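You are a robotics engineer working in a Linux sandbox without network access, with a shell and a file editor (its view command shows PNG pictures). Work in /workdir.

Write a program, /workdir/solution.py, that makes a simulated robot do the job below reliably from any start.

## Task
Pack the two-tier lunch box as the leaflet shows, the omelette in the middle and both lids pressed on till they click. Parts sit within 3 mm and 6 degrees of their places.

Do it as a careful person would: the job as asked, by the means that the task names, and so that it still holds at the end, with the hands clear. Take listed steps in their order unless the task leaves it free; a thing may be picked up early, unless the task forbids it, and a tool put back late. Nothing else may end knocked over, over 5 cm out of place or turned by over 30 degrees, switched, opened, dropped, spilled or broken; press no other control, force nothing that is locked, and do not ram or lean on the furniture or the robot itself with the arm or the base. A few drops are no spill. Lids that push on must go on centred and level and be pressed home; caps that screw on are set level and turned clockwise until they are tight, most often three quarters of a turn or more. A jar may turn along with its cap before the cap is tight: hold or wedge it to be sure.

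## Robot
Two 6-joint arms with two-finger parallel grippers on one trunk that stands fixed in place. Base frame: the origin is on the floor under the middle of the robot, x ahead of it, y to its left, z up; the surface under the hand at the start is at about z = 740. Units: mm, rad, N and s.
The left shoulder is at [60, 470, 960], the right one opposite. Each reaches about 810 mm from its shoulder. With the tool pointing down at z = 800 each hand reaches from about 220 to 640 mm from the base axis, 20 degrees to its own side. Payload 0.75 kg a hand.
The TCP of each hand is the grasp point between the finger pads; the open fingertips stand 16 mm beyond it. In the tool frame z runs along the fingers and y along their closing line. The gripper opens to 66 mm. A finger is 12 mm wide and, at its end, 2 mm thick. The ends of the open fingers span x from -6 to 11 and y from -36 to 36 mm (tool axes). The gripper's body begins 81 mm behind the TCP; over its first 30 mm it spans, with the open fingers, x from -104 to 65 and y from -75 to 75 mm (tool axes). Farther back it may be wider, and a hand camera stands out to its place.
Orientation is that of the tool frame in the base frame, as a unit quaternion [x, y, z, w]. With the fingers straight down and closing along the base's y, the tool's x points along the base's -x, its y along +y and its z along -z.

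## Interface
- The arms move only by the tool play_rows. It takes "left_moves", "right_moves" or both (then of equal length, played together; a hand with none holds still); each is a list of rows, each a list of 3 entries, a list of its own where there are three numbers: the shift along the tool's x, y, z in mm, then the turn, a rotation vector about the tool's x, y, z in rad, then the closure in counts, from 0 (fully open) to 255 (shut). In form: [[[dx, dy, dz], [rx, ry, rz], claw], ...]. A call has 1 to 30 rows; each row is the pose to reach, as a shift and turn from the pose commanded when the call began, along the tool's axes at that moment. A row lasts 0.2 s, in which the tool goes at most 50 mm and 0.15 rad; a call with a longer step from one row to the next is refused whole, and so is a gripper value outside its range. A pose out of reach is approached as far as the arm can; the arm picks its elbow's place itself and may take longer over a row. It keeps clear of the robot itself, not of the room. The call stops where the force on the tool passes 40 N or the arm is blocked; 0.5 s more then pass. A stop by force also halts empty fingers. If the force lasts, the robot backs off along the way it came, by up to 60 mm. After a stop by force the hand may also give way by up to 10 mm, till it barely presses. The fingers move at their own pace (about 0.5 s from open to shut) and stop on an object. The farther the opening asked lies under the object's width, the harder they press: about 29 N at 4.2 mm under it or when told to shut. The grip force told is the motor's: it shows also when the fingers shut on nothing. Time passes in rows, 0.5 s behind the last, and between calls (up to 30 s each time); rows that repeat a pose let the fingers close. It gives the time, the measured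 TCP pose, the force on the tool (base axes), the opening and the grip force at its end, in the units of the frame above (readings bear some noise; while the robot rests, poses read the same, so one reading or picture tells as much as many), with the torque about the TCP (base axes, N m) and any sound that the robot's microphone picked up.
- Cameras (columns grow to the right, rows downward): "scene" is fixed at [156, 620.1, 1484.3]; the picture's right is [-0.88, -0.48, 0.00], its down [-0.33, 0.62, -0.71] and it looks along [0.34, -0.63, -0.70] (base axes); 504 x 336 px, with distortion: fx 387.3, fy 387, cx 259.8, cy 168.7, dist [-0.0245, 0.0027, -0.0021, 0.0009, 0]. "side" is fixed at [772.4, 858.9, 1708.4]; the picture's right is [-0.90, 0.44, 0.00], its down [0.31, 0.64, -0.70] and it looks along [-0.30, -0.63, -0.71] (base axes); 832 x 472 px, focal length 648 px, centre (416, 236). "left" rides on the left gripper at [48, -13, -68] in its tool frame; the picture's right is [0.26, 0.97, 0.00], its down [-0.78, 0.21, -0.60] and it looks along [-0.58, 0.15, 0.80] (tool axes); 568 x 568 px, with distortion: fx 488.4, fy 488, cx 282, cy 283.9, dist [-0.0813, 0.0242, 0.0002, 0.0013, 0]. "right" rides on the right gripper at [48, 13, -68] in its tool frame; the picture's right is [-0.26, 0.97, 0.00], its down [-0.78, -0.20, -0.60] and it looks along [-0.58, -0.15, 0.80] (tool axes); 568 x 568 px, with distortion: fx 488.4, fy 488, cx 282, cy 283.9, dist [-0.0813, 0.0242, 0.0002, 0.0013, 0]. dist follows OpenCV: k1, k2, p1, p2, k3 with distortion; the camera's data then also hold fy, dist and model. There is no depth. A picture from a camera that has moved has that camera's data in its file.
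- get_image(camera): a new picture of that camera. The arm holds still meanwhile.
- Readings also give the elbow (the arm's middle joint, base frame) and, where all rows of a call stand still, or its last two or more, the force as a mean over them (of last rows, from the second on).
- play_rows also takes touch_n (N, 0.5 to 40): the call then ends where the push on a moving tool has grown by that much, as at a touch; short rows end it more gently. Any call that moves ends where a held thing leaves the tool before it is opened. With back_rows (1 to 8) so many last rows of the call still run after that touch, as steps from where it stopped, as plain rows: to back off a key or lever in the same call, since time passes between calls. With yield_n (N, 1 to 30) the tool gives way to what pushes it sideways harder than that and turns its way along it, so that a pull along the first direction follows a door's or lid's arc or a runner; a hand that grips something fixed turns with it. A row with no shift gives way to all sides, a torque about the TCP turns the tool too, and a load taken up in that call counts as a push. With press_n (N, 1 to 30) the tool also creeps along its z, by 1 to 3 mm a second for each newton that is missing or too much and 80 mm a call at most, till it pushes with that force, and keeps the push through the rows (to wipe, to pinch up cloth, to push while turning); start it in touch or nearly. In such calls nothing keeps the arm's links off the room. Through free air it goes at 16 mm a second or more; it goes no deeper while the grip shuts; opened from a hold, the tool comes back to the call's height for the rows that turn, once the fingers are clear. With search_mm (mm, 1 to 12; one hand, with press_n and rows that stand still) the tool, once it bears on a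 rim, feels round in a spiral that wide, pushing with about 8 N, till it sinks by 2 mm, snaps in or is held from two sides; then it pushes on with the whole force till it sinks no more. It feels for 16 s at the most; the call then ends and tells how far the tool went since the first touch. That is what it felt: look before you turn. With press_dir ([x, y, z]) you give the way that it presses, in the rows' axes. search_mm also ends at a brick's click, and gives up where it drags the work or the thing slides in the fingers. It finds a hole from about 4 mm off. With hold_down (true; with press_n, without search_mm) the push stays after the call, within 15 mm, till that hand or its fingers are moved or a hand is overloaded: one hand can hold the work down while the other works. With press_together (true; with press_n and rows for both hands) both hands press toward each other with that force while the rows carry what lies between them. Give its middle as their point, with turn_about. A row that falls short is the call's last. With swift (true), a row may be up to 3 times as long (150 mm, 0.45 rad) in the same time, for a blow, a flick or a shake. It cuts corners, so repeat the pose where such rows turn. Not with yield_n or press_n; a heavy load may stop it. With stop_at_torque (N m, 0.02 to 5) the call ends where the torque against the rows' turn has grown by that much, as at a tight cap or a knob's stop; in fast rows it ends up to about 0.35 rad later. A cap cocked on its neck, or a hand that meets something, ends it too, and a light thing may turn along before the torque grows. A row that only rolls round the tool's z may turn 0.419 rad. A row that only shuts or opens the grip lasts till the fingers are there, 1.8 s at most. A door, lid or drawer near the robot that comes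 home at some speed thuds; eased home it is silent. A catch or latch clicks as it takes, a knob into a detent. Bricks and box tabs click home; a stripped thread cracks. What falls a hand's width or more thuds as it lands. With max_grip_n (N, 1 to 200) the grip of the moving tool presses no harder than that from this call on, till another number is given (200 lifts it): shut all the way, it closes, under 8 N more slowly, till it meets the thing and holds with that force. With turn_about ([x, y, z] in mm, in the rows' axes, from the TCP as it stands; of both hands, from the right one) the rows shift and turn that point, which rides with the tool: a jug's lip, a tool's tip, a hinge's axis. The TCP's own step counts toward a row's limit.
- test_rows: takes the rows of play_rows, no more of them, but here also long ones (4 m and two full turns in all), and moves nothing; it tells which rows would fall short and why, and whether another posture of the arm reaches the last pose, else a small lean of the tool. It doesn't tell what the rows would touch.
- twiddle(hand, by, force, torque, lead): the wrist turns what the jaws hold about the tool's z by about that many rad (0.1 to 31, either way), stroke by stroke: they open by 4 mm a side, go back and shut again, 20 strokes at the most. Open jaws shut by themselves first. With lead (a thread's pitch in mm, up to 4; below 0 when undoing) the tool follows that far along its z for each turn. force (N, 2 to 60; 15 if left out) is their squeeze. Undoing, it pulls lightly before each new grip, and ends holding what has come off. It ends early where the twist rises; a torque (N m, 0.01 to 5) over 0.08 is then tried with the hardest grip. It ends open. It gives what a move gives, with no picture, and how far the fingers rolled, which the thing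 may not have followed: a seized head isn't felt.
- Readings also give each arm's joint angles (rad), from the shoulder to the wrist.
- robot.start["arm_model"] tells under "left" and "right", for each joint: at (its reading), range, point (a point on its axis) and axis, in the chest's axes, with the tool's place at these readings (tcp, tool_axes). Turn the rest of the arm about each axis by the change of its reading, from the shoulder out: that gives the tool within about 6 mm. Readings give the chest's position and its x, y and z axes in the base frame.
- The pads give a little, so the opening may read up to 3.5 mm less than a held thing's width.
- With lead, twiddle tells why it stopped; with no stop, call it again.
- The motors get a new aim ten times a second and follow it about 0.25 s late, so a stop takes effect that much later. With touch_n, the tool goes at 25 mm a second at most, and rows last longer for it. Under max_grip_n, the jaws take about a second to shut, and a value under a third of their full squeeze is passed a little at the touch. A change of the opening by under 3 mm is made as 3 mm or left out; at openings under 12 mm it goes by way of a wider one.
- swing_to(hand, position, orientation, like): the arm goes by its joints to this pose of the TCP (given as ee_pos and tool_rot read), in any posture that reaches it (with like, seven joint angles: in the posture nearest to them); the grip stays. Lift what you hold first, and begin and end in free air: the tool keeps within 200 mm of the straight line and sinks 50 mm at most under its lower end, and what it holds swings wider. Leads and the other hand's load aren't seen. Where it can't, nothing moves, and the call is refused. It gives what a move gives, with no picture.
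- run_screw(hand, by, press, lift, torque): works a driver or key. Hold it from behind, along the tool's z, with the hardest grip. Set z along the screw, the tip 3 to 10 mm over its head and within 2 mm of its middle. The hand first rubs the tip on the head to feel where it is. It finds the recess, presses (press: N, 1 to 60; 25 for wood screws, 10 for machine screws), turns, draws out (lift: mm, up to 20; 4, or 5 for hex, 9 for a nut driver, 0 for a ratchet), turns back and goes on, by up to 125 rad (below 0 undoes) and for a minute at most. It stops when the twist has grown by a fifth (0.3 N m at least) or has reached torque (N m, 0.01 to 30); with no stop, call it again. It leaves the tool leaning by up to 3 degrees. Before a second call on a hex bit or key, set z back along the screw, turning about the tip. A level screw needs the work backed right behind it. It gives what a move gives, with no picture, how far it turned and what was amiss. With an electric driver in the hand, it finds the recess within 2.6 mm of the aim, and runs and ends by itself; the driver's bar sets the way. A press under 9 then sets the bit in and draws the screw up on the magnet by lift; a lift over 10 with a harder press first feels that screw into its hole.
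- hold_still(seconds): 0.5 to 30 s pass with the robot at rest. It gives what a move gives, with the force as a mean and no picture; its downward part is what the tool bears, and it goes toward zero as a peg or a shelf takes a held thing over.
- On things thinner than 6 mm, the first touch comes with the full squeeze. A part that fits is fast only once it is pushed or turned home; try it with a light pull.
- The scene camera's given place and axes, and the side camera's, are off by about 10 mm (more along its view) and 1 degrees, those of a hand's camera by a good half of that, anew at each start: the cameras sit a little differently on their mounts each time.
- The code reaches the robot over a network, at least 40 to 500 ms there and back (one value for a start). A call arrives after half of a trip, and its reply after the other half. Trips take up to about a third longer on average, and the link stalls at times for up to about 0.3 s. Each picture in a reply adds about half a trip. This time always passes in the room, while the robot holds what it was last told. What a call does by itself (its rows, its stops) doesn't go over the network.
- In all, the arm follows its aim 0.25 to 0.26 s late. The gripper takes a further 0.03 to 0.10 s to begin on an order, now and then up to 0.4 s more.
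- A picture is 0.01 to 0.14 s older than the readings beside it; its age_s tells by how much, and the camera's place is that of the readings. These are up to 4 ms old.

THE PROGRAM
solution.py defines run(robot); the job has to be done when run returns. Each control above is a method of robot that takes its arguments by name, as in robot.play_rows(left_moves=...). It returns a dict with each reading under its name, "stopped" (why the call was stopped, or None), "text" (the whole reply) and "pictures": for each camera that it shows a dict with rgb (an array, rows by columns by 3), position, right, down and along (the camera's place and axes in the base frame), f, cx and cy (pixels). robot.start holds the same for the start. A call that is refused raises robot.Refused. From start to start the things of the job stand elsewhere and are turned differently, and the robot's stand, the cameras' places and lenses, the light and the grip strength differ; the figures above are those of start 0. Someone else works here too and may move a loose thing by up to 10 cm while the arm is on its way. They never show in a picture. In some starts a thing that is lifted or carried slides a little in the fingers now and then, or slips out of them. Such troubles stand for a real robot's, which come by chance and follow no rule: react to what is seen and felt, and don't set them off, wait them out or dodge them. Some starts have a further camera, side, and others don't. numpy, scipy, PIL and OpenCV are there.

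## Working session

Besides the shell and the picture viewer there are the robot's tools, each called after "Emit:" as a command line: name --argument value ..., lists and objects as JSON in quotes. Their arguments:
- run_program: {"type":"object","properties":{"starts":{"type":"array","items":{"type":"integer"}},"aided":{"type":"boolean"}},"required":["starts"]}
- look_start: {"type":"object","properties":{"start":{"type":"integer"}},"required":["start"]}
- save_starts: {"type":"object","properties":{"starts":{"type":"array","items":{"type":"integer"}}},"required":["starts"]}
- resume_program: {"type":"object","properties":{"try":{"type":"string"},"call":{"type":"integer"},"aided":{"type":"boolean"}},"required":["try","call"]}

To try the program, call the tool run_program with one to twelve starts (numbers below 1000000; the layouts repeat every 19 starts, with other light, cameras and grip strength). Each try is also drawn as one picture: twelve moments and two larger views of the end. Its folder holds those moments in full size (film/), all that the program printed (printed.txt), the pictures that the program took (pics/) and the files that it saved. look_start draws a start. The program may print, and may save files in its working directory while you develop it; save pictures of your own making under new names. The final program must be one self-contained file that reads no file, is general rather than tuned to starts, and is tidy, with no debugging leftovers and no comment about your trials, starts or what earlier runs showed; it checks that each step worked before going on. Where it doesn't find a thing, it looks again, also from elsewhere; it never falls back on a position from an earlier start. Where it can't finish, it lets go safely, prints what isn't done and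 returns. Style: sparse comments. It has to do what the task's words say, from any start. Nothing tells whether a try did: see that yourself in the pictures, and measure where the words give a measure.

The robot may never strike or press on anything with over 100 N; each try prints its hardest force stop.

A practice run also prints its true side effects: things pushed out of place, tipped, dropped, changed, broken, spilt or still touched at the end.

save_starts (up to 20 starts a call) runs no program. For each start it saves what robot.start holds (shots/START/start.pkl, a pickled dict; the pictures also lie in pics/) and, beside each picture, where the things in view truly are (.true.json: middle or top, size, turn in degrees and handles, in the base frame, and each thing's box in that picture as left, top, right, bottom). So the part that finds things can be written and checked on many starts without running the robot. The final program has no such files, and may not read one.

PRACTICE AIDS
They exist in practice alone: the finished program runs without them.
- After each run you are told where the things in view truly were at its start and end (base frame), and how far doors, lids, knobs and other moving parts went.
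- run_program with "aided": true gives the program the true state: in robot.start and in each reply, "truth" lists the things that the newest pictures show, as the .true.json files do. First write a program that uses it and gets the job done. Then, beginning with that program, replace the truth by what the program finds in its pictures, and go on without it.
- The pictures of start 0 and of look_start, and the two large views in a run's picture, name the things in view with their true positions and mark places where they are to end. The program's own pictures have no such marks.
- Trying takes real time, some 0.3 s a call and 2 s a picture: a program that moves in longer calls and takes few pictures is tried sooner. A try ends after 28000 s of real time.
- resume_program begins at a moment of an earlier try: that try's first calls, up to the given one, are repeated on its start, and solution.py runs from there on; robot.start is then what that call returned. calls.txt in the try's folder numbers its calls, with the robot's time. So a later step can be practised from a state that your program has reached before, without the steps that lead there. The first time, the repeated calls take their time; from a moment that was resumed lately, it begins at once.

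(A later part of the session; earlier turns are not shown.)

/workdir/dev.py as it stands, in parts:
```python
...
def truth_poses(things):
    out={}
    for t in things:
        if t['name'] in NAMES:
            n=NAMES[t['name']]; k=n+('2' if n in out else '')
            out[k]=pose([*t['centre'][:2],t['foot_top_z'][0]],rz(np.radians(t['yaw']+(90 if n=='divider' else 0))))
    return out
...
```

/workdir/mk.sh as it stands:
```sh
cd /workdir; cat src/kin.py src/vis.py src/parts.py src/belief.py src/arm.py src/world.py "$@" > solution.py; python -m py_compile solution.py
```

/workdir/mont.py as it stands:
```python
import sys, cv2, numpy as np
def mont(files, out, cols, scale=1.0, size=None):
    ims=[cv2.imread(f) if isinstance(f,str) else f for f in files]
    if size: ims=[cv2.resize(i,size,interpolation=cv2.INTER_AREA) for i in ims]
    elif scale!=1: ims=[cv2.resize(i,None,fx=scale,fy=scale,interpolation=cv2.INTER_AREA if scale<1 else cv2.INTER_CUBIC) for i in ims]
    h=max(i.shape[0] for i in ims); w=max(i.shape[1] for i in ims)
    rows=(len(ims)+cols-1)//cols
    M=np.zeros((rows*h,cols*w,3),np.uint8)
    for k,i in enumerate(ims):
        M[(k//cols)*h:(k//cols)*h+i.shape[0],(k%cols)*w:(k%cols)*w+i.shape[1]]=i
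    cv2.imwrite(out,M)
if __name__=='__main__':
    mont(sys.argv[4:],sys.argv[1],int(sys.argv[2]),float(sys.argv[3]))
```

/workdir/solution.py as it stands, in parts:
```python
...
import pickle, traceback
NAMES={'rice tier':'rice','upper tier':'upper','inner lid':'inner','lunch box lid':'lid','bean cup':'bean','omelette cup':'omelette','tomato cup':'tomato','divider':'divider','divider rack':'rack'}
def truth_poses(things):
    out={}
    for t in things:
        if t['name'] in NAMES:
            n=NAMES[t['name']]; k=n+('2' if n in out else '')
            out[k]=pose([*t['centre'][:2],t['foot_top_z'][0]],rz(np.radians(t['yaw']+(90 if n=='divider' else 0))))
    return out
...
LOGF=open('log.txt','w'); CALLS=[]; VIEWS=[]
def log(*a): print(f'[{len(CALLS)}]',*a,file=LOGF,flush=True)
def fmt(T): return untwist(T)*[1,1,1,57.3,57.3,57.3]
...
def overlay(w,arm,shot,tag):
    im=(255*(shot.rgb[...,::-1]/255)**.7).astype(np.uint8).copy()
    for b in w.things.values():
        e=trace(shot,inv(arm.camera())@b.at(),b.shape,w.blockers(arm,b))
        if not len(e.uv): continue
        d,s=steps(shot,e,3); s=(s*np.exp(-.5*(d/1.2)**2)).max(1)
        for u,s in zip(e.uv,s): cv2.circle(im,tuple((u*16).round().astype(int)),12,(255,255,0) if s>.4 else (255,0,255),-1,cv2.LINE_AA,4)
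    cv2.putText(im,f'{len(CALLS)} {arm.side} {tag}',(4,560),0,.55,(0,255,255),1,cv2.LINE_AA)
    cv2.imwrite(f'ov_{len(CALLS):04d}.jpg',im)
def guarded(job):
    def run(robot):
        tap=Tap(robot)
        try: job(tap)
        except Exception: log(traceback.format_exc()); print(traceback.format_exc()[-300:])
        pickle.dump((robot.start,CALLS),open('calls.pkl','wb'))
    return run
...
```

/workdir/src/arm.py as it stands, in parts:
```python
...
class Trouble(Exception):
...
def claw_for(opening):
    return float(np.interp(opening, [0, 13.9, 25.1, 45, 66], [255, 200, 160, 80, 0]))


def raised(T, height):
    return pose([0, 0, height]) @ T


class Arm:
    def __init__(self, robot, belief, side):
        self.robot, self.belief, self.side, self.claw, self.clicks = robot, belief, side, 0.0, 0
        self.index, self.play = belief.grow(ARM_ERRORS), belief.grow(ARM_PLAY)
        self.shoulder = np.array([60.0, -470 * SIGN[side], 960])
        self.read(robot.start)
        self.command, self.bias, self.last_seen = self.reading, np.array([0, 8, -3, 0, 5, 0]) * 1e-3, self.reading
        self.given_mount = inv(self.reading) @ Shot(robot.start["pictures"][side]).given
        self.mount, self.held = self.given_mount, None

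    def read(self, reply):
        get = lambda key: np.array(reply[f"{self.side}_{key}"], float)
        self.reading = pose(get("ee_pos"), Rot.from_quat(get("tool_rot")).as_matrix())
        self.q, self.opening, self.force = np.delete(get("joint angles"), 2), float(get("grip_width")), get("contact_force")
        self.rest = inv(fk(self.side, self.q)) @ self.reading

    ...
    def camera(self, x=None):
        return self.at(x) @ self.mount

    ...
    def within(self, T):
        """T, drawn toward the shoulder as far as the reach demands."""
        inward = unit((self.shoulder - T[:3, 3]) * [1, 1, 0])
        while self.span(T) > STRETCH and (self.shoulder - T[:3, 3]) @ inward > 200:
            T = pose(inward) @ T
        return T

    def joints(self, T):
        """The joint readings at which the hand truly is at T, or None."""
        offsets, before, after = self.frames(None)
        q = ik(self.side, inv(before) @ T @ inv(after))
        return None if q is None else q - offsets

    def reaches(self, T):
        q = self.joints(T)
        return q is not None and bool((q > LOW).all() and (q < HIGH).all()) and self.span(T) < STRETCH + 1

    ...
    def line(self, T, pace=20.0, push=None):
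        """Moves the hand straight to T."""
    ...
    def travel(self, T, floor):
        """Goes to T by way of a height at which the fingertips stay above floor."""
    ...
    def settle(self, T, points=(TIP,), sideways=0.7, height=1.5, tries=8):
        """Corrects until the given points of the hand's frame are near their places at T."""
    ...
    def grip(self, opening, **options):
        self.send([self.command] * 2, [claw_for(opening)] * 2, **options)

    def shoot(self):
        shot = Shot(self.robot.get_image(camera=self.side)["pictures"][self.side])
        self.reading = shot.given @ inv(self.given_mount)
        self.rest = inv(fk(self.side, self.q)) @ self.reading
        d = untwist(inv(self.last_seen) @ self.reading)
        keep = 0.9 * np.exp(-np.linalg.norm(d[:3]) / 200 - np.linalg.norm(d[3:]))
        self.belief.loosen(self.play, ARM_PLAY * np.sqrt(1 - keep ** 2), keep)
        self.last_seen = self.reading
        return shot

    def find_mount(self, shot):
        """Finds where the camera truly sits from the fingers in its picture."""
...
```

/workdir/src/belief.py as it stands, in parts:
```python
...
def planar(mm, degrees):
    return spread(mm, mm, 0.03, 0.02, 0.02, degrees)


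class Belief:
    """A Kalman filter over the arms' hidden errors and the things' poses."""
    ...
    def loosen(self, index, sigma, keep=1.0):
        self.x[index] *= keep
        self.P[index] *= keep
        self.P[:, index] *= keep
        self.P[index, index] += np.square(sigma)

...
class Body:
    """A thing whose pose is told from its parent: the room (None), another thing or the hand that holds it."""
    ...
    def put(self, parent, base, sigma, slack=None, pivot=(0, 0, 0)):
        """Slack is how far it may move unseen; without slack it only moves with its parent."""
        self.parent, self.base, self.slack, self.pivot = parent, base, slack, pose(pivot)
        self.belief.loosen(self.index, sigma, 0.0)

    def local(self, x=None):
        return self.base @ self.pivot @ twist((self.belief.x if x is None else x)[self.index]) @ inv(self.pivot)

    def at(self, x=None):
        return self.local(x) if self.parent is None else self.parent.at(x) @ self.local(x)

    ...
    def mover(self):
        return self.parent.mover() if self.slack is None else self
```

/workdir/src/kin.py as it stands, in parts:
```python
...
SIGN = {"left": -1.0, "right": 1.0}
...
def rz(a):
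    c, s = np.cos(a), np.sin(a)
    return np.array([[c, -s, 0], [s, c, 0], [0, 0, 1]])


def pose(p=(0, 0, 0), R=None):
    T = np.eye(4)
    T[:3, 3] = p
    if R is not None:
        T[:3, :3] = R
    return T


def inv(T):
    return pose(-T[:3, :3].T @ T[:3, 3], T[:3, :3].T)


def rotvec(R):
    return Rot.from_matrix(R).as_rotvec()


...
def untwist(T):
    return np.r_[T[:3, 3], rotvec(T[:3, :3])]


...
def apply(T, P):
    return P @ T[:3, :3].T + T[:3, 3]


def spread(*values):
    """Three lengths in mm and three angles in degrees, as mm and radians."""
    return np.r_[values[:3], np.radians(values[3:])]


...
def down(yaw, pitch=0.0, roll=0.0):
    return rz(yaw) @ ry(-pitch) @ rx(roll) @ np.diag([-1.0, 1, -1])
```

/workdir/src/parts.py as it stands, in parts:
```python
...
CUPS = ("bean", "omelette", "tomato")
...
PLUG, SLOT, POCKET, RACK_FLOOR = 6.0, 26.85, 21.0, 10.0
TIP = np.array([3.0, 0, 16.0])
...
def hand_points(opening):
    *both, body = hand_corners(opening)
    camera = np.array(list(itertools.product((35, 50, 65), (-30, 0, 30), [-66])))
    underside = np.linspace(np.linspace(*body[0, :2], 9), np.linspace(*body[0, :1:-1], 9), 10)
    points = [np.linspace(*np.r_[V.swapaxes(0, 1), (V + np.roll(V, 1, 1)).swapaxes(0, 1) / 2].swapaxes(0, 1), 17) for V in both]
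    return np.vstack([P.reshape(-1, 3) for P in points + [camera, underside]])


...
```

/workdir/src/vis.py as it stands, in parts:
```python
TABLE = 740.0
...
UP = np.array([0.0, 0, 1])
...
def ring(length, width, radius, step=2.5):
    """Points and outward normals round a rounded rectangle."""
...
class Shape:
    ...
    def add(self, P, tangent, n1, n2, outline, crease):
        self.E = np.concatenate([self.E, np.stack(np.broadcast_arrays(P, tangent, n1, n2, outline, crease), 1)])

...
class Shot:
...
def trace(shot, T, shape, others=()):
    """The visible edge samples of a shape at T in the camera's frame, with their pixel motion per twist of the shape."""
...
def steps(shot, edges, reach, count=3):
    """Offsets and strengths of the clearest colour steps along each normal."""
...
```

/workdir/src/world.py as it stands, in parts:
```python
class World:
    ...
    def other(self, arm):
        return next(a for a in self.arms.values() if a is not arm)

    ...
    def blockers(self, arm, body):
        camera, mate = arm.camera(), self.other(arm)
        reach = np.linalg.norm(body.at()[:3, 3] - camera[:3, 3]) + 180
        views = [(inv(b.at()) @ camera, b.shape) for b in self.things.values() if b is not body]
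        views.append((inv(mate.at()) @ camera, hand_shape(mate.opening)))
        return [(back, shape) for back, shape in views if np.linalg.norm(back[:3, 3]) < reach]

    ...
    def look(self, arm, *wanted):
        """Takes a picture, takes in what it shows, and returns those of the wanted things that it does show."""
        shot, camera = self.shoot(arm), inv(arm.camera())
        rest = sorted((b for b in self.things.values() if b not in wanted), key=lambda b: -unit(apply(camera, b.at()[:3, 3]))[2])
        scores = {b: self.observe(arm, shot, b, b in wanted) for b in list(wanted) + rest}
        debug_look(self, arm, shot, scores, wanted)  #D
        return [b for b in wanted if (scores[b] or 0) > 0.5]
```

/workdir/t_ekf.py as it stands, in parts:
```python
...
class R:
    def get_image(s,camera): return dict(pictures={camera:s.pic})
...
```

```bash
cd /workdir && cat > src/plan.py <<'EOF'


Hold = namedtuple("Hold", "height opening width force turns offsets")
Move = namedtuple("Move", "cost arm grasp goal")
ALONG = (0, 20, 40, 55)
HOLDS = {"rice": Hold(20, 66, 58, 28, (0, 2), ALONG), "inner": Hold(6, 66, 58, 22, (0, 2), ALONG),
         "upper": Hold(14, 66, 52, 20, (0, 2), ALONG), "lid": Hold(6, 66, 58, 22, (0, 2), ALONG),
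         "divider": Hold(21, 22, 3, 15, (1, 3), (0,)), **{cup: Hold(30.5, 58, 44, 12, (0, 1, 2, 3), (0,)) for cup in CUPS}}
SHOULDERS = np.array([[60.0, 470], [60, -470]])


def turned(T, body):
    """The poses in which a thing looks as it does at T."""
    return [T @ pose(R=rz(a)) for a in np.arange(0, 6, np.pi / (2 if body.kind in CUPS else 1))]


def distance(P, T, size):
    """From points to a thing that stands at T; all below its top counts as the thing."""
    Q, radius = apply(inv(T), P), min(size[0] / 2, 8 if size[0] < 100 else 12)
    d = np.abs(Q[..., :2]) - size[:2] / 2 + radius
    side, top = np.linalg.norm(np.maximum(d, 0), axis=-1) + np.minimum(d.max(-1), 0) - radius, Q[..., 2] - size[2]
    return np.where((side > 0) & (top > 0), np.hypot(side, top), np.maximum(side, top))


def grasps(body, lean):
    """Hand poses in the thing's frame, with their costs. Leaning and off-centre grasps reach farther."""
    hold, found = HOLDS[body.kind], []
    pitches = [p for p in (0, 7, -7, 14, -14, 20, -20, 27, 33, 39) if abs(p) <= lean]
    for turn, pitch, offset, roll in itertools.product(hold.turns, pitches, hold.offsets, (0, 4, -4, 7, -7) if lean > 25 else (0,)):
        if offset <= (20 if lean < 25 else 55):
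            R = down(turn * np.pi / 2, np.radians(pitch), np.radians(roll))
            tip = rz(turn * np.pi / 2) @ [-offset * np.sign(pitch), 0, hold.height + 6 * np.sin(np.radians(abs(pitch)))]
            cost = 0.5 * abs(pitch) + 0.02 * pitch ** 2 + (0.6 if body.kind == "rice" else 0.3) * offset + 4 * abs(roll)
            found.append((cost, pose(tip, R) @ pose(-TIP)))
    return found


def strain(arm, T, points, scene):
    """The cost of a hand pose among the things of a scene; infinite where it can't be taken."""
    span = arm.span(T)
    if span > REACH or T[0, 3] < 250 or not arm.reaches(T):
        return np.inf
    P = apply(T, points)
    gaps = [distance(P, at, body.size).min() for body, at in scene.items() if np.linalg.norm(at[:3, 3] - T[:3, 3]) < 260]
    gap = min(gaps + [P[:, 2].min() - TABLE + 8])
    if gap < 0:
        return np.inf
    outside = np.maximum(np.abs(P[:, 1]) - 330, 0).max()
    return 0.25 * max(14 - gap, 0) ** 2 + 0.3 * max(span - 575, 0) + 1.5 * abs(arm.joints(T)[5]) + 0.05 * outside


def picks(arms, body, scene, lean):
    points, rest = hand_points(HOLDS[body.kind].opening), {b: T for b, T in scene.items() if b is not body}
    if body.kind == "divider":
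        rest = {b: T for b, T in rest.items() if b.kind != "upper"}
    found = [Move(cost + strain(arm, scene[body] @ G, points, rest), arm, G, None) for cost, G in grasps(body, lean) for arm in arms]
    return sorted((m for m in found if m.cost < np.inf), key=lambda m: m.cost)


def route(moves, body, goal, scene):
    """The cheapest of these picks that also sets the thing down at goal, or None."""
    points, best = hand_points(release(body)), Move(np.inf, None, None, None)
    rest = {b: T for b, T in scene.items() if b is not body and (b.kind, body.kind) != ("upper", "divider")}
    for move in moves:
        for T in turned(goal, body) if move.cost < best.cost else ():
            cost = move.cost + strain(move.arm, T @ move.grasp, points, rest)
            if cost < best.cost:
                best = move._replace(cost=cost, goal=T)
    return best if best.arm else None


def release(body):
    return min(HOLDS[body.kind].width + 12, 66)


def spots(body, xs, ys, step):
    yaws = np.radians(np.arange(0, 90 if body.kind in CUPS else 180, step))
    return np.array([pose([x, y, TABLE], rz(yaw)) for x, y, yaw in itertools.product(xs, ys, yaws)])


def room(body, places, scene):
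    """The gaps between a thing at each of many places and each other thing of the scene; the last is to the table's edge."""
    outline = ring(*body.size[:2], min(body.size[0] / 2, 8), 12)[0]
    P = np.einsum("nij,kj->nki", places[:, :3, :3], np.vstack([outline, outline * [0.9, 0, 0]])) + places[:, None, :3, 3]
    return np.stack([distance(P, T, b.size).min(1) for b, T in scene.items() if b is not body] + [P[..., 0].min(1) - 205], 1)


def beyond(places, limit):
    """By how much places lie farther than limit from the left and the right shoulder."""
    return np.maximum(np.linalg.norm(places[..., None, :2, 3] - SHOULDERS, axis=-1) - limit, 0)


def choose_site(rice, scene):
    """Where both hands can fill the box, and the things that have to make way for it."""
    places = np.concatenate([spots(rice, range(270, 470, 10), range(-80, 81, 10), 15), [scene[rice]]])
    others = [b for b in scene if b is not rice]
    gaps = room(rice, places, scene)
    cost = sum(beyond(places @ pose([x, 0, 0]), 568).sum(1) for x in (-2 * SLOT, 0, 2 * SLOT))
    cost += sum(np.maximum(262 - (places @ pose([x, 0, 0]))[:, 0, 3], 0) * 20 for x in (-2 * SLOT, 2 * SLOT))
    cost += 8 * np.abs(places[:, 1, 0]) + 20 * np.maximum(25 - gaps[:, -1], 0)
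    cost[-1] -= 60
    crowding = np.where(gaps[:, :-1] < 18, 1e4, 0.1 * np.maximum(50 - gaps[:, :-1], 0) ** 2)
    moving = np.array([1e4 if b.kind in ("rack", "divider") else 90 if b.kind in CUPS else 150 for b in others])
    best = (cost + np.minimum(crowding, moving).sum(1)).argmin()
    return places[best], [b for b, c, m in zip(others, crowding[best], moving) if c > m]


def stage(arms, body, goal, scene, keep_free):
    """A move to a free spot from which the thing can be taken on to goal, or None."""
    moves = picks(arms, body, scene, 40)
    if not moves:
        return None
    places = spots(body, range(270, 530, 20), range(-300, 301, 20), 22.5)
    gaps = room(body, places, {**scene, **keep_free})
    cost = np.where(gaps.min(1) < 22, np.inf, 0.05 * (np.maximum(60 - gaps[:, :-1], 0) ** 2).sum(1))
    cost += 0.05 * np.linalg.norm(places[:, :3, 3] - scene[body][:3, 3], axis=1)
    first = [any(m.arm is arm for m in moves) for arm in arms]
    second = beyond(goal, 0) < max(beyond(goal, 0).min() + 1, REACH)
    cost += beyond(places, 540)[:, first].min(1) + beyond(places, 540)[:, second].min(1)
    for k in np.argsort(cost + np.random.default_rng(0).uniform(0, 8, len(cost)))[:80]:
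        move = route(moves[:60], body, places[k], scene) if cost[k] < np.inf else None
        later = {**scene, **keep_free, body: places[k]}
        if move and route(picks(arms, body, later, 15), body, goal, {b: T for b, T in later.items() if b in scene}):
            return move
    return None
EOF
cat > t_plan.py <<'EOF'
exec(open('dev.py').read()); exec(open('src/plan.py').read())
log=lambda *a:None
SEAT={'inner':[0,0,36],'upper':[0,0,45],'lid':[0,0,66]}
class R: pass
def all_truth(i):
    TP={}
    for c in ('side','scene','left','right'):
        for n,T in truth_poses(json.load(open(f'shots/{i}/pics/000_{c}.true.json'))['things']).items(): TP.setdefault(n,T)
    return TP
def desc(m):
    G=m.grasp; return f"{m.arm.side[0]}{np.degrees(np.arccos(-G[2,2])):.0f}/{np.linalg.norm(apply(G,TIP)[:2]):.0f}c{m.cost:.0f}"
ims=[]
for i in range(19):
    r=R(); r.start=pickle.load(open(f'shots/{i}/start.pkl','rb')); w=World(r); t0=time.time()
    for n,T in all_truth(i).items(): w.add(n,T,1,1)
    t=w.things; scene={b:b.at() for b in t.values()}; arms=list(w.arms.values())
    site,block=choose_site(t['rice'],scene); out=f'{i:2d} site {site[:2,3]} {np.degrees(np.arctan2(site[1,0],site[0,0])):.0f} '
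    def bring(b,goal,lean=20):
        global out
        for k in range(2):
            m=route(picks(arms,b,scene,lean),b,goal,scene)
            if m: out+=f'{b.name[:3]}:{desc(m)} '; scene[b]=m.goal; return
            m=stage(arms,b,goal,scene,{})
            if not m: out+=f'{b.name}:FAIL '; scene[b]=goal; return
            out+=f'[{b.name[:3]}:{desc(m)}] '; scene[b]=m.goal
    for b in block:
        ghost=Body(w.belief,'rice'); m=stage(arms,b,site@pose([0,0,48]),{k:v for k,v in scene.items()},{ghost:site})
        out+=f'<{b.name[:3]}:{desc(m) if m else "FAIL"}> '
        if m: scene[b]=m.goal
    if site is not scene[t['rice']]: bring(t['rice'],site,40)
    for n,p in (('inner',[0,0,36]),('upper',[0,0,45]),('divider',[SLOT,0,48]),('divider2',[-SLOT,0,48]),('bean',[2*SLOT,0,48]),('omelette',[0,0,48]),('tomato',[-2*SLOT,0,48]),('lid',[0,0,66])):
        bring(t[n],site@pose(p))
    print(out,'%.1fs'%(time.time()-t0))
EOF
python t_plan.py
```

```text
 0 site [270.   0.] 90 ric:r20/0c21 inn:l0/0c27 upp:l0/0c22 div:l0/0c10 div:l0/0c9 bea:r0/0c35 ome:r0/0c35 tom:r0/0c37 lid:r0/0c19  0.8s
 1 site [370. -70.] 30 <tom:r0/0c0> ric:r0/0c3 inner:FAIL upper:FAIL div:r0/0c10 div:r0/0c10 bea:r0/0c35 omelette:FAIL tom:r0/0c34 lid:r0/0c18  3.8s
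 2 site [320.   0.] 0 ric:r7/0c14 inn:l20/20c74 upp:l0/0c20 div:l0/0c9 div:l0/0c9 [bea:r27/0c37] bea:r0/0c35 ome:l20/0c59 tom:r0/0c35 lid:r0/0c15  0.9s
 3 site [270.   0.] 90 ric:r20/0c42 inn:l7/0c32 upp:l0/0c22 div:l0/0c9 div:l0/0c9 bea:r0/0c37 ome:l0/0c34 tom:r0/0c34 lid:r0/0c20  0.8s
 4 site [280.   0.] 105 ric:r14/0c14 inn:l14/0c42 upp:l7/0c24 div:l0/0c9 div:l0/0c9 bea:l0/0c34 ome:r0/0c35 tom:r0/0c36 lid:FAIL  0.7s
 5 site [270.   0.] 90 <tom:r0/0c1> ric:l14/0c21 inn:l14/20c49 upp:l0/0c25 div:l0/0c9 div:l0/0c8 bea:l0/0c35 ome:l0/0c34 tom:r0/0c34 lid:FAIL  1.0s
 6 site [320.   0.] 0 <ome:r0/0c1> ric:l27/55c70 inn:l0/0c28 upp:l0/0c22 div:l0/0c8 div:l0/0c8 bea:r0/0c35 ome:r0/0c35 tom:r20/0c58 lid:r0/0c16  0.9s
 7 site [320. -10.] 30 ric:l7/0c8 inn:l0/0c28 upp:l0/0c29 div:l0/0c9 div:l0/0c7 bea:r0/0c36 ome:l0/0c36 tom:r14/0c50 lid:r0/0c15  0.8s
 8 site [280.   0.] 105 <bea:r0/0c1> ric:r14/0c20 inn:l0/0c26 upp:l0/0c24 div:l0/0c9 div:l0/0c9 bea:r0/0c34 [ome:l27/0c32] ome:l0/0c34 tom:l0/0c35 lid:r0/0c15  1.1s
 9 site [320.   0.] 0 ric:l20/0c26 inn:l0/0c28 upp:l0/0c25 div:l0/0c11 div:l0/0c9 bea:r7/0c40 ome:r0/0c36 tom:r0/0c36 lid:r0/0c15  0.7s
10 site [320.  10.] 165 <bea:l0/0c2> ric:r0/0c3 [inn:r33/55c63] inn:r0/0c28 upp:l0/0c19 div:l0/0c9 div:l0/0c9 bea:l0/0c36 ome:l0/0c35 tom:r0/0c36 lid:r0/0c19  1.4s
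11 site [270.  20.] 90 ric:r0/0c2 inn:l0/0c31 upp:l0/0c18 div:l0/0c9 div:l0/0c9 bea:r7/0c38 [ome:r27/0c32] ome:r0/0c34 tom:r0/0c38 lid:r0/0c18  1.0s
12 site [320.  20.] 165 ric:l7/0c11 inn:l0/0c27 upp:l0/0c19 div:l0/0c10 div:l0/0c8 bea:r0/0c36 ome:r0/0c36 tom:r0/0c36 lid:r7/0c27  0.8s
13 site [330.  30.] 150 <bea:r7/0c7> ric:l0/0c2 inn:l0/0c26 upp:l0/0c26 div:l0/0c10 div:l0/0c10 bea:r0/0c37 ome:r0/0c36 tom:r0/0c36 lid:r20/20c41  1.1s
14 site [310. -20.] 45 ric:l0/0c4 inn:l0/0c29 upp:l7/0c26 div:l0/0c13 div:l0/0c11 bea:r0/0c34 ome:l0/0c35 tom:r0/0c34 lid:r7/0c24  0.9s
15 site [320.   0.] 0 ric:l0/0c3 inner:FAIL upp:l0/0c21 div:l0/0c9 div:l0/0c7 bea:r0/0c35 ome:r0/0c35 tom:r0/0c36 [lid:r21/40c73] lid:r0/0c14  0.9s
16 site [320.  30.] 0 ric:r27/0c37 inn:l0/0c28 upp:l0/0c23 div:l0/0c8 div:l0/0c8 bea:l0/0c41 ome:r0/0c36 tom:r0/0c35 lid:r0/0c15  0.7s
17 site [320.  50.] 165 ric:l20/0c25 inn:l0/0c27 upp:l0/0c25 div:l0/0c9 div:l0/0c10 bea:l0/0c36 ome:r0/0c40 tom:r7/0c46 lid:r0/0c18  0.7s
18 site [320.   0.] 0 <bea:l7/0c10> <tom:r0/0c3> ric:r7/0c12 inn:l0/0c28 upp:l0/0c25 div:l0/0c8 div:l0/0c8 bea:l0/0c36 ome:r0/0c35 tom:r0/0c38 lid:r0/0c15  1.3s
```

```bash
cd /workdir && python - <<'EOF'
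p='src/plan.py'; s=open(p).read()
s=s.replace('''    cost = sum(beyond(places @ pose([x, 0, 0]), 568).sum(1) for x in (-2 * SLOT, 0, 2 * SLOT))
''','''    far = np.array([beyond(places @ pose([x, 0, 0]), 568) for x in np.arange(-2, 3) * 2 * SLOT])
    cost = far[1:4].sum((0, 2)) + 20 * np.maximum(np.minimum(far[:3], far[2:]) - 15, 0).sum((0, 2))
''')
open(p,'w').write(s)
EOF
cat > src/job.py <<'EOF'


Seat = namedtuple("Seat", "parent height entry clear")
SEATS = {"inner": Seat("rice", 36, 6, 6), "upper": Seat("inner", 9, 9, 9), "divider": Seat("upper", 3, 29, 29),
         "lid": Seat("upper", 21, 11, 28), **{cup: Seat("upper", 3, 29, 41) for cup in CUPS}}
STILL = np.zeros(3)


class Lost(Trouble):
    pass


def corners(body):
    return np.array([[x, y, 0] for x in (-0.5, 0.5) for y in (-0.5, 0.5)]) * body.size


class Packer(World):
    def scene(self):
        return {b: b.at() for b in self.things.values()}

    def floor(self, arm):
        """The fingertips' height on the way, so that what they hold passes over all else."""
        top = max([b.at()[2, 3] + b.size[2] for b in self.things.values() if b is not arm.held] + [TABLE + 55])
        return top + 25 + (arm.tip()[2] - apply(arm.held.at(), corners(arm.held))[:, 2].min() if arm.held else 30)

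    def park(self, arm):
        T = pose([300, -340 * SIGN[arm.side], 990], down(0.3 * SIGN[arm.side]))
        if np.linalg.norm(arm.at()[:3, 3] - T[:3, 3]) > 40:
            arm.travel(T, self.floor(arm))

    def aim(self, arm, point, yaw, pitch, away):
        """A hand pose from which the camera looks at a point; it leans as far as the reach demands."""
        for lean in np.arange(pitch, 0.9, 0.05):
            R = down(yaw, lean)
            T = pose(point - R @ (arm.mount[:3, 2] * away + arm.mount[:3, 3]), R)
            if arm.span(T) < 590:
                break
        return arm.within(T)

    def watch(self, arm, point, busy):
        """Brings the idle hand to where it sees a point from the side, clear of the other hand at the pose busy."""
        taken = np.vstack([apply(raised(busy, h), hand_points(66)) for h in range(0, 250, 40)])[::3]
        for away in range(300, 460, 15):
            T = self.aim(arm, point, 1.4 * SIGN[arm.side], 0.28, away)
            if np.linalg.norm(apply(T, hand_points(66))[::3, None] - taken, axis=2).min() > 55:
                break
        arm.claw = 0.0
        arm.travel(T, self.floor(arm))

    def pick(self, arm, body, grasp):
        hold, planned = HOLDS[body.kind], body.at()
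        point = apply(grasp, TIP)
        over = lambda h: raised(body.at() @ grasp, body.size[2] - point[2] + h)
        self.park(self.other(arm))
        arm.claw = claw_for(hold.opening)
        for height in (70, 14):
            if height > 50:
                arm.travel(over(height), self.floor(arm))
            else:
                arm.line(over(height), 10)
            if not self.look(arm, body) or np.linalg.norm(body.at()[:3, 3] - planned[:3, 3]) > 15:
                raise Lost(f"the {body.name} isn't where it was")
        arm.settle(over(7), sideways=1.2, height=2.5)
        arm.line(body.at() @ grasp, 6)
        state(arm, 'down', body.at() @ grasp)  #D
        arm.settle(body.at() @ grasp, sideways=1.2, height=1.0, tries=4)
        arm.grip(0, max_grip_n=hold.force)
        state(arm, 'gripped', body.at() @ grasp)  #D
        inside = inv(arm.at()) @ body.at()
        inside[1, 3] -= apply(inside, point)[1]
        self.nudge(body.mover())
        body.put(arm, inside, spread(1.5, 1.5, 1.5, 3, 3, 2), spread(1.5, 1.5, 2, 2, 2, 1), point)
        arm.held = body
        if not hold.width - 4 < arm.opening < hold.width + 2.5:
            raise Lost(f"the {body.name} isn't gripped well")
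        arm.line(raised(arm.at(), 22), 8, STILL)
        self.check_hold(arm)

    def nudge(self, body):
        if body.parent is None:
            self.belief.loosen(body.index, planar(1, 0.7))

    def check_hold(self, arm):
        body = arm.held
        if not self.look(arm, body) or arm.opening < HOLDS[body.kind].width - 4:
            raise Lost(f"the {body.name} isn't in the hand")
        log('   in hand', fmt(inv(pose(apply(inv(body.local()), TIP))) @ inv(body.local()) @ pose(TIP)), apply(inv(body.local()), TIP))  #D

    def let_go(self, arm, parent):
        body, T = arm.held, arm.held.at()
        arm.grip(release(body))
        arm.held = None
        if parent:
            self.nudge(parent.mover())
            body.put(parent, inv(parent.at()) @ T, spread(1, 1, 1.5, 1.5, 1, 1))
        else:
            self.add(body.name, pose([*T[:2, 3], TABLE], rz(np.arctan2(T[1, 0], T[0, 0]))), 2, 2)
        arm.line(raised(arm.at(), body.size[2] + T[2, 3] - arm.tip()[2] + 12), 6, STILL)
        arm.line(raised(arm.at(), 60))

    def set_down(self, arm, goal):
        body = arm.held
        hand = lambda h: raised(goal, h) @ inv(body.local())
        arm.travel(hand(25), self.floor(arm))
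        self.check_hold(arm)
        arm.settle(hand(6), sideways=2, height=2)
        arm.line(hand(-2.5), 4, STILL)
        self.let_go(arm, None)
        self.look(arm, body)

    def insert(self, arm, parent, place):
        """Lowers what the hand holds to a place in its parent's frame."""
        body, mate, seat = arm.held, self.other(arm), SEATS[arm.held.kind]
        hand = lambda h: raised(parent.at() @ place, h) @ inv(body.local())
        gaps = lambda: apply(inv(parent.at() @ place) @ body.at(), corners(body)) - corners(body)
        arm.travel(hand(seat.clear + 25), self.floor(arm))
        self.watch(mate, apply(parent.at() @ place, 10 * UP), hand(0))
        for attempt in range(4):
            self.check_hold(arm)
            self.look(mate, parent.mover(), body)
            log('   gaps', gaps().round(1).tolist())  #D
            if seat.clear > seat.entry:
                arm.settle(hand(seat.clear + 6), sideways=1.2, height=2.5)
            arm.line(hand(seat.entry + 8), 6)
            self.look(arm, body)
            self.look(mate, parent.mover(), body)
            log('   gaps', gaps().round(1).tolist())  #D
            arm.settle(hand(seat.entry + 3.5), apply(body.local(), corners(body)), 0.7, 1.8)
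            for height in np.linspace(seat.entry - 5, -5, int(seat.entry / 10) + 2):
                arm.line(hand(height), 4, STILL)
                state(arm, f'lower {height:.0f} {gaps().round(1).tolist()}', hand(0))  #D
                if gaps()[:, 2].mean() > max(height, 0) + 3:
                    break
            self.nudge(parent.mover())
            self.look(arm, body)
            self.look(mate, parent.mover(), body)
            log('   gaps', gaps().round(1).tolist())  #D
            if gaps()[:, 2].max() < 3.5:
                break
            arm.line(hand(seat.clear + 20), 8, STILL)
        self.let_go(arm, parent)
        self.look(arm, body, parent.mover())
        self.look(mate, body, parent.mover())
        log('   placed', body.name, fmt(inv(place) @ body.local()))  #D

    def press(self, arm, body, surface):
        """Presses on the middle of a lid with shut fingers till it clicks."""
        R, heard = inv(body.at())[:3, :3] @ arm.at()[:3, :3], arm.clicks
        spot = lambda h: body.at() @ pose([0, 0, surface + h], down(np.arctan2(-R[1, 0], -R[0, 0]))) @ pose(-TIP)
        arm.grip(0, max_grip_n=200)
        arm.line(spot(25))
        arm.settle(spot(6), sideways=1.2, height=2)
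        arm.line(spot(-2), 4, STILL)
        state(arm, 'touch', spot(0))  #D
        for force in range(5, 36, 5):
            arm.line(spot(-2), 4, -force * UP)
            state(arm, f'press {force}', spot(0))  #D
            if arm.clicks > heard:
                break
        arm.line(spot(0), 4, STILL)
        arm.line(spot(50), 10, STILL)
        self.nudge(body.mover())
        return arm.clicks > heard

    def fetch(self, body, goal, lean=20):
        """Picks a thing up so that it can be set down at goal(), by way of a nearer spot if need be."""
        arms = list(self.arms.values())
        for _ in range(3):
            scene = self.scene()
            move = route(picks(arms, body, scene, lean), body, goal(), scene)
            if move:
                log('fetch', body.name, move.arm.side, move.cost, fmt(move.grasp))  #D
                self.pick(move.arm, body, move.grasp)
                return move
            self.put_aside(body, goal(), {})
        raise Trouble(f"no way to bring the {body.name}")

    def put_aside(self, body, goal, keep_free):
        move = stage(list(self.arms.values()), body, goal, self.scene(), keep_free)
        if not move:
            raise Trouble(f"no room for the {body.name}")
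        log('aside', body.name, move.arm.side, move.cost, fmt(move.grasp), fmt(move.goal))  #D
        self.pick(move.arm, body, move.grasp)
        self.set_down(move.arm, move.goal)

    def pack(self, name, x=0.0):
        body = self.things[name]
        seat = SEATS[body.kind]
        parent = self.things[seat.parent]
        planned = parent.at()
        move = self.fetch(body, lambda: planned @ pose([x, 0, seat.height]))
        self.insert(move.arm, parent, inv(planned) @ move.goal)
        if name in ("inner", "lid"):
            self.press(move.arm, body, 9 if name == "inner" else 28)
            move.arm.grip(66)
            self.look(move.arm, body, parent.mover())
            self.look(self.other(move.arm), body, parent.mover())
            log('   pressed', body.name, fmt(body.local()))  #D
EOF
cat > src/dbg.py <<'EOF'


import pickle, traceback
NAMES={'rice tier':'rice','upper tier':'upper','inner lid':'inner','lunch box lid':'lid','bean cup':'bean','omelette cup':'omelette','tomato cup':'tomato','divider':'divider','divider rack':'rack'}
def truth_poses(things):
    out={}
    for t in things:
        if t['name'] in NAMES:
            n=NAMES[t['name']]; k=n+('2' if n in out else '')
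            out[k]=pose([*t['centre'][:2],t['foot_top_z'][0]],rz(np.radians(t['yaw']+(90 if n=='divider' else 0))))
    return out
np.set_printoptions(precision=1,suppress=True,linewidth=200)
LOGF=open('log.txt','w'); CALLS=[]; VIEWS=[]
def log(*a): print(f'[{len(CALLS)}]',*a,file=LOGF,flush=True)
def fmt(T): return untwist(T)*[1,1,1,57.3,57.3,57.3]
def state(a,tag,T=None):
    log('  ',tag,'z %.1f'%a.tip()[2],'err',None if T is None else np.r_[a.tip()-apply(T,TIP),57.3*rotvec(a.at()[:3,:3]@T[:3,:3].T)],'F',a.force,'open',a.opening)
class Tap:
    def __init__(s,robot): s.robot=robot; s.start=robot.start; s.Refused=robot.Refused
    def __getattr__(s,name):
        def call(**kw):
            r=getattr(s.robot,name)(**kw); s.last=r
            CALLS.append((name,kw,{k:v if k!='pictures' else {c:{**p,'rgb':cv2.imencode('.png',p['rgb'])[1]} for c,p in v.items()} for k,v in r.items()}))
            extra=[l for l in r['text'].split('\n') if not l.startswith(('left_','right_','chest','clock','truth')) and 'joints allow' not in l]
            if name!='get_image' and (extra or r['stopped']): log('   >>',r['stopped'],extra)
            return r
        return call
def overlay(w,arm,shot,tag):
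    im=(255*(shot.rgb[...,::-1]/255)**.7).astype(np.uint8).copy()
    for b in w.things.values():
        e=trace(shot,inv(arm.camera())@b.at(),b.shape,w.blockers(arm,b))
        if not len(e.uv): continue
        d,s=steps(shot,e,3); s=(s*np.exp(-.5*(d/1.2)**2)).max(1)
        for u,s in zip(e.uv,s): cv2.circle(im,tuple((u*16).round().astype(int)),12,(255,255,0) if s>.4 else (255,0,255),-1,cv2.LINE_AA,4)
    cv2.putText(im,f'{len(CALLS)} {arm.side} {tag}',(4,560),0,.55,(0,255,255),1,cv2.LINE_AA)
    cv2.imwrite(f'ov_{len(CALLS):04d}.jpg',im)
def debug_look(w,arm,shot,scores,wanted):
    txt=' '.join(f"{b.name}{'*'*(b in wanted)}:{'-' if s is None else '%.2f'%s}" for b,s in scores.items() if s is not None or b in wanted)
    tr=''
    for t in w.robot.last.get('truth') or []:
        for b in wanted:
            if NAMES.get(t['name'])==b.kind:
                c=apply(b.at(),b.size*[0,0,.5])
                if b.kind!='divider' or np.linalg.norm(c-t['centre'])<25: tr+=f" | {b.name} true {t['centre']} {t['yaw']} tilt {t.get('tilt')} d {c-t['centre']}"
    log('look',arm.side,txt,tr); overlay(w,arm,shot,txt[:50])
    VIEWS.append((len(CALLS),arm.side,arm.camera(),arm.mount,arm.opening,{n:b.at() for n,b in w.things.items()},w.other(arm).at(),w.other(arm).opening))
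def guarded(job):
    def run(robot):
        tap=Tap(robot)
        try: job(tap)
        except Exception: log(traceback.format_exc()); print(traceback.format_exc()[-200:])
        pickle.dump((robot.start,CALLS,VIEWS),open('calls.pkl','wb'))
    return run
EOF
cat > src/exp5.py <<'EOF'
def seed(robot):
    w=Packer(robot); TP=truth_poses(robot.start['truth'])
    for side,a in w.arms.items():
        log('mount',a.find_mount(Shot(robot.start['pictures'][side]))); w.park(a)
    for c in ('scene','left','right'):
        for n,T in truth_poses(robot.get_image(camera=c)['truth']).items(): TP.setdefault(n,T)
    for n,T in TP.items(): w.add(n,T,2,1)
    for n in ('divider','divider2'): w.things[n].put(w.things['rack'],inv(TP['rack'])@TP[n],spread(.5,.8,.1,1,2,1))
    for a in w.arms.values():
        near=sorted((b for b in w.things.values() if b.kind!='divider'),key=lambda b:np.linalg.norm(b.at()[:3,3]-a.shoulder))
        for k,b in enumerate(near[:5]):
            a.travel(w.aim(a,b.at()[:3,3],(.6-.6*(k%2)+.1*k)*SIGN[a.side],-.1,260),900); w.look(a,b)
        w.park(a)
    return w
def job(robot):
    w=seed(robot); t=w.things; rice=t['rice']
    site,block=choose_site(rice,w.scene()); log('site',fmt(site),[b.name for b in block])
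    for b in block: w.put_aside(b,raised(site,48),{Body(Belief(),'rice'):site})
    m=w.fetch(rice,lambda:site,40); w.set_down(m.arm,m.goal)
    for n,x in (('inner',0),('upper',0),('divider',SLOT),('divider2',-SLOT),('bean',2*SLOT),('omelette',0),('tomato',-2*SLOT),('lid',0)):
        w.pack(n,x)
    for a in w.arms.values(): w.park(a)
run=guarded(job)
EOF
echo 'cd /workdir; cat src/kin.py src/vis.py src/parts.py src/belief.py src/arm.py src/world.py src/plan.py src/job.py "$@" > solution.py; python -m py_compile solution.py' > mk.sh
sh mk.sh src/dbg.py src/exp5.py; python t_plan.py | cut -c1-200 | head -12
```

```text
 0 site [270.   0.] 90 ric:r20/0c21 inn:l0/0c27 upp:l0/0c22 div:l0/0c10 div:l0/0c9 bea:r0/0c35 ome:r0/0c35 tom:r0/0c37 lid:r0/0c19  0.7s
 1 site [400.   0.] 75 <tom:r0/0c1> <inn:l0/0c2> ric:r0/0c5 inn:l0/0c30 upp:l0/0c22 div:l0/0c9 div:r0/0c10 bea:r14/0c49 omelette:FAIL tom:r0/0c34 lid:r0/0c21  1.4s
 2 site [320.   0.] 0 ric:r7/0c14 inn:l20/20c74 upp:l0/0c20 div:l0/0c9 div:l0/0c9 [bea:r27/0c37] bea:r0/0c35 ome:l20/0c59 tom:r0/0c35 lid:r0/0c15  0.8s
 3 site [270.   0.] 90 ric:r20/0c42 inn:l7/0c32 upp:l0/0c22 div:l0/0c9 div:l0/0c9 bea:r0/0c37 ome:l0/0c34 tom:r0/0c34 lid:r0/0c20  0.8s
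 4 site [280.   0.] 105 ric:r14/0c14 inn:l14/0c42 upp:l7/0c24 div:l0/0c9 div:l0/0c9 bea:l0/0c34 ome:r0/0c35 tom:r0/0c36 lid:FAIL  0.7s
 5 site [270.   0.] 90 <tom:r0/0c1> ric:l14/0c21 inn:l14/20c49 upp:l0/0c25 div:l0/0c9 div:l0/0c8 bea:l0/0c35 ome:l0/0c34 tom:r0/0c34 lid:FAIL  1.0s
 6 site [320.   0.] 0 <ome:r0/0c1> ric:l27/55c70 inn:l0/0c28 upp:l0/0c22 div:l0/0c8 div:l0/0c8 bea:r0/0c35 ome:r0/0c35 tom:r20/0c58 lid:r0/0c16  0.8s
 7 site [320. -10.] 30 ric:l7/0c8 inn:l0/0c28 upp:l0/0c29 div:l0/0c9 div:l0/0c7 bea:r0/0c36 ome:l0/0c36 tom:r14/0c50 lid:r0/0c15  0.7s
 8 site [280.   0.] 105 <bea:r0/0c1> ric:r14/0c20 inn:l0/0c26 upp:l0/0c24 div:l0/0c9 div:l0/0c9 bea:r0/0c34 [ome:l27/0c32] ome:l0/0c34 tom:l0/0c35 lid:r0/0c15  1.1s
 9 site [320.   0.] 0 ric:l20/0c26 inn:l0/0c28 upp:l0/0c25 div:l0/0c11 div:l0/0c9 bea:r7/0c40 ome:r0/0c36 tom:r0/0c36 lid:r0/0c15  0.8s
10 site [320.  10.] 165 <bea:l0/0c2> ric:r0/0c3 [inn:r33/55c63] inn:r0/0c28 upp:l0/0c19 div:l0/0c9 div:l0/0c9 bea:l0/0c36 ome:l0/0c35 tom:r0/0c36 lid:r0/0c19  1.4s
11 site [270.  20.] 90 ric:r0/0c2 inn:l0/0c31 upp:l0/0c18 div:l0/0c9 div:l0/0c9 bea:r7/0c38 [ome:r27/0c32] ome:r0/0c34 tom:r0/0c38 lid:r0/0c18  1.0s
```

Emit:
run_program --starts '[7,9,12,0]' --aided true

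```text
start 7: the program ran to its end; ended at 733 s after 440 calls; force stops 0; side effects: none; picture: runs/008_start7/film.png
truly, at the start (base frame, mm): rice tier middle [500.0, 80.0, 761.0], turned 170.0 degrees; upper tier middle [571.0, 411.0, 756.0], turned -165.0 degrees; divider middle [306.0, 279.0, 770.0], turned 169.0 degrees; divider middle [298.0, 237.0, 770.0], turned 169.0 degrees; bean cup middle [403.0, -71.0, 761.0], turned 37.0 degrees; omelette cup middle [303.0, 95.0, 761.0], turned -167.0 degrees; tomato cup middle [511.0, -21.0, 761.0], turned -115.0 degrees; inner lid middle [488.0, 193.0, 749.0], turned -179.0 degrees; lunch box lid middle [475.0, -228.0, 754.0], turned -60.0 degrees; divider rack middle [302.0, 258.0, 751.0], turned -101.0 degrees; filter spout middle [375.0, 478.0, 811.0], turned -90.0 degrees
truly, at the end (base frame, mm): rice tier middle [329.0, -22.0, 761.0], turned 30.0 degrees; upper tier middle [331.0, -22.0, 805.0], turned 30.0 degrees; divider middle [329.0, -23.0, 795.0], turned -143.0 degrees; divider middle [287.0, -47.0, 793.0], turned 120.0 degrees; bean cup middle [377.0, 4.0, 816.0], turned -60.0 degrees; omelette cup middle [334.0, -21.0, 817.0], turned 30.0 degrees; tomato cup middle [524.0, -96.0, 761.0], turned -114.0 degrees; inner lid middle [332.0, -21.0, 788.0], turned 30.0 degrees; lunch box lid middle [475.0, -228.0, 754.0], turned -60.0 degrees; filter spout middle [375.0, 478.0, 811.0], turned -90.0 degrees; leaflet middle [765.0, -30.0, 873.0], turned -88.0 degrees; divider rack middle [305.0, 255.0, 751.0], turned -102.0 degrees; spout stand middle [375.0, 525.0, 753.0], turned -90.0 degrees; cartridge stopper middle [375.0, 565.0, 771.0], turned 90.0 degrees; filter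 housing middle [550.0, 525.0, 805.0], turned 90.0 degrees
ody, move.grasp)
    ~~~~~~~~~^^^^^^^^^^^^^^^^^^^^^^^^^^^^
  File "solution.py", line 939, in pick
    raise Lost(f"the {body.name} isn't where it was")
<run_path>.Lost: the tomato isn't where it was

start 9: the program ran to its end; ended at 710 s after 438 calls; force stops 0; side effects: none; picture: runs/008_start9/film.png
truly, at the start (base frame, mm): rice tier middle [556.0, 82.0, 761.0], turned 13.0 degrees; upper tier middle [557.0, 358.0, 756.0], turned -165.0 degrees; divider middle [334.0, 248.0, 770.0], turned -152.0 degrees; divider middle [354.0, 211.0, 770.0], turned -152.0 degrees; bean cup middle [494.0, -69.0, 761.0], turned -81.0 degrees; omelette cup middle [508.0, -212.0, 761.0], turned 81.0 degrees; tomato cup middle [353.0, -170.0, 761.0], turned 14.0 degrees; inner lid middle [346.0, 104.0, 749.0], turned 0.0 degrees; lunch box lid middle [425.0, -219.0, 754.0], turned -90.0 degrees; divider rack middle [344.0, 230.0, 751.0], turned -62.0 degrees; filter spout middle [375.0, 428.0, 811.0], turned -90.0 degrees
truly, at the end (base frame, mm): rice tier middle [324.0, 3.0, 761.0], turned -2.0 degrees; upper tier middle [325.0, 3.0, 802.0], turned 178.0 degrees; divider middle [297.0, 3.0, 811.0], turned 88.0 degrees; divider middle [352.0, 1.0, 811.0], turned 88.0 degrees; bean cup middle [271.0, 4.0, 811.0], turned -92.0 degrees; omelette cup middle [325.0, 3.0, 811.0], turned 88.0 degrees; tomato cup middle [379.0, 1.0, 811.0], turned -2.0 degrees; inner lid middle [324.0, 3.0, 785.0], turned -2.0 degrees; lunch box lid middle [325.0, 3.0, 825.0], turned 178.0 degrees; filter spout middle [375.0, 428.0, 811.0], turned -90.0 degrees; divider rack middle [344.0, 229.0,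 751.0], turned -62.0 degrees; spout stand middle [375.0, 475.0, 753.0], turned -90.0 degrees; cartridge stopper middle [375.0, 515.0, 771.0], turned 90.0 degrees; filter housing middle [550.0, 475.0, 805.0], turned 90.0 degrees; brass flame ring middle [415.0, -630.0, 747.0], turned 90.0 degrees; water filter base middle [504.0, 660.0, 769.0], turned -90.0 degrees

start 12: the program ran to its end; ended at 776 s after 429 calls; force stops 0; side effects: none; picture: runs/008_start12/film.png
truly, at the start (base frame, mm): rice tier middle [466.0, 11.0, 761.0], turned -63.0 degrees; upper tier middle [553.0, 248.0, 756.0], turned 1.0 degrees; divider middle [389.0, 284.0, 770.0], turned 163.0 degrees; divider middle [377.0, 244.0, 770.0], turned 163.0 degrees; bean cup middle [354.0, -222.0, 761.0], turned -98.0 degrees; omelette cup middle [422.0, -195.0, 761.0], turned 71.0 degrees; tomato cup middle [319.0, -85.0, 761.0], turned -177.0 degrees; inner lid middle [492.0, 155.0, 749.0], turned -177.0 degrees; lunch box lid middle [597.0, -178.0, 754.0], turned 76.0 degrees; divider rack middle [383.0, 264.0, 751.0], turned -107.0 degrees; filter spout middle [375.0, 428.0, 811.0], turned -90.0 degrees
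truly, at the end (base frame, mm): rice tier middle [323.0, 20.0, 761.0], turned -15.0 degrees; upper tier middle [323.0, 20.0, 802.0], turned -15.0 degrees; divider middle [349.0, 13.0, 811.0], turned 76.0 degrees; divider middle [296.0, 27.0, 811.0], turned 76.0 degrees; bean cup middle [375.0, 6.0, 811.0], turned -105.0 degrees; omelette cup middle [323.0, 19.0, 811.0], turned -15.0 degrees; tomato cup middle [271.0, 33.0, 811.0], turned 76.0 degrees; inner lid middle [323.0, 20.0, 785.0], turned 165.0 degrees; lunch box lid middle [323.0, 20.0, 825.0], turned 165.0 degrees; filter spout middle [375.0, 428.0, 811.0], turned -90.0 degrees; divider rack middle [382.0, 261.0, 751.0], turned -107.0 degrees; spout stand middle [375.0, 475.0, 753.0], turned -90.0 degrees; cartridge stopper middle [375.0, 515.0, 771.0], turned 90.0 degrees; filter housing middle [550.0, 475.0, 805.0], turned 90.0 degrees; brass flame ring middle [415.0, -630.0, 747.0], turned 90.0 degrees; water filter base middle [504.0, 660.0, 769.0], turned -90.0 degrees

start 0: the program ran to its end; ended at 127 s after 77 calls; force stops 0; side effects: none; picture: runs/008_start0/film.png
truly, at the start (base frame, mm): rice tier middle [552.0, -45.0, 761.0], turned -129.0 degrees; upper tier middle [523.0, 299.0, 756.0], turned 74.0 degrees; divider middle [377.0, 281.0, 770.0], turned 177.0 degrees; divider middle [375.0, 239.0, 770.0], turned 177.0 degrees; bean cup middle [400.0, -12.0, 761.0], turned -163.0 degrees; omelette cup middle [365.0, -127.0, 761.0], turned 177.0 degrees; tomato cup middle [568.0, -193.0, 761.0], turned -32.0 degrees; inner lid middle [495.0, 104.0, 749.0], turned 176.0 degrees; lunch box lid middle [434.0, -307.0, 754.0], turned 134.0 degrees; divider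 rack middle [376.0, 260.0, 751.0], turned -93.0 degrees; filter spout middle [375.0, 428.0, 811.0], turned -90.0 degrees
truly, at the end (base frame, mm): rice tier middle [269.0, 0.0, 761.0], turned -90.0 degrees; upper tier middle [523.0, 299.0, 756.0], turned 74.0 degrees; divider middle [377.0, 281.0, 770.0], turned 177.0 degrees; divider middle [375.0, 239.0, 770.0], turned 177.0 degrees; bean cup middle [400.0, -12.0, 761.0], turned -163.0 degrees; omelette cup middle [365.0, -127.0, 761.0], turned 177.0 degrees; tomato cup middle [568.0, -193.0, 761.0], turned -32.0 degrees; inner lid middle [406.0, 123.0, 749.0], turned 175.0 degrees; lunch box lid middle [434.0, -307.0, 754.0], turned 134.0 degrees; divider rack middle [376.0, 260.0, 751.0], turned -93.0 degrees; leaflet middle [768.0, -32.0, 873.0], turned -87.0 degrees; filter spout middle [375.0, 428.0, 811.0], turned -90.0 degrees; filter housing middle [550.0, 475.0, 805.0], turned 90.0 degrees; spout stand middle [375.0, 475.0, 753.0], turned -90.0 degrees; brass flame ring middle [415.0, -630.0, 747.0], turned 90.0 degrees; cartridge stopper middle [375.0, 515.0, 771.0], turned 90.0 degrees
body, move.grasp)
    ~~~~~~~~~^^^^^^^^^^^^^^^^^^^^^^^^^^^^
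  File "solution.py", line 939, in pick
    raise Lost(f"the {body.name} isn't where it was")
<run_path>.Lost: the inner isn't where it was
```

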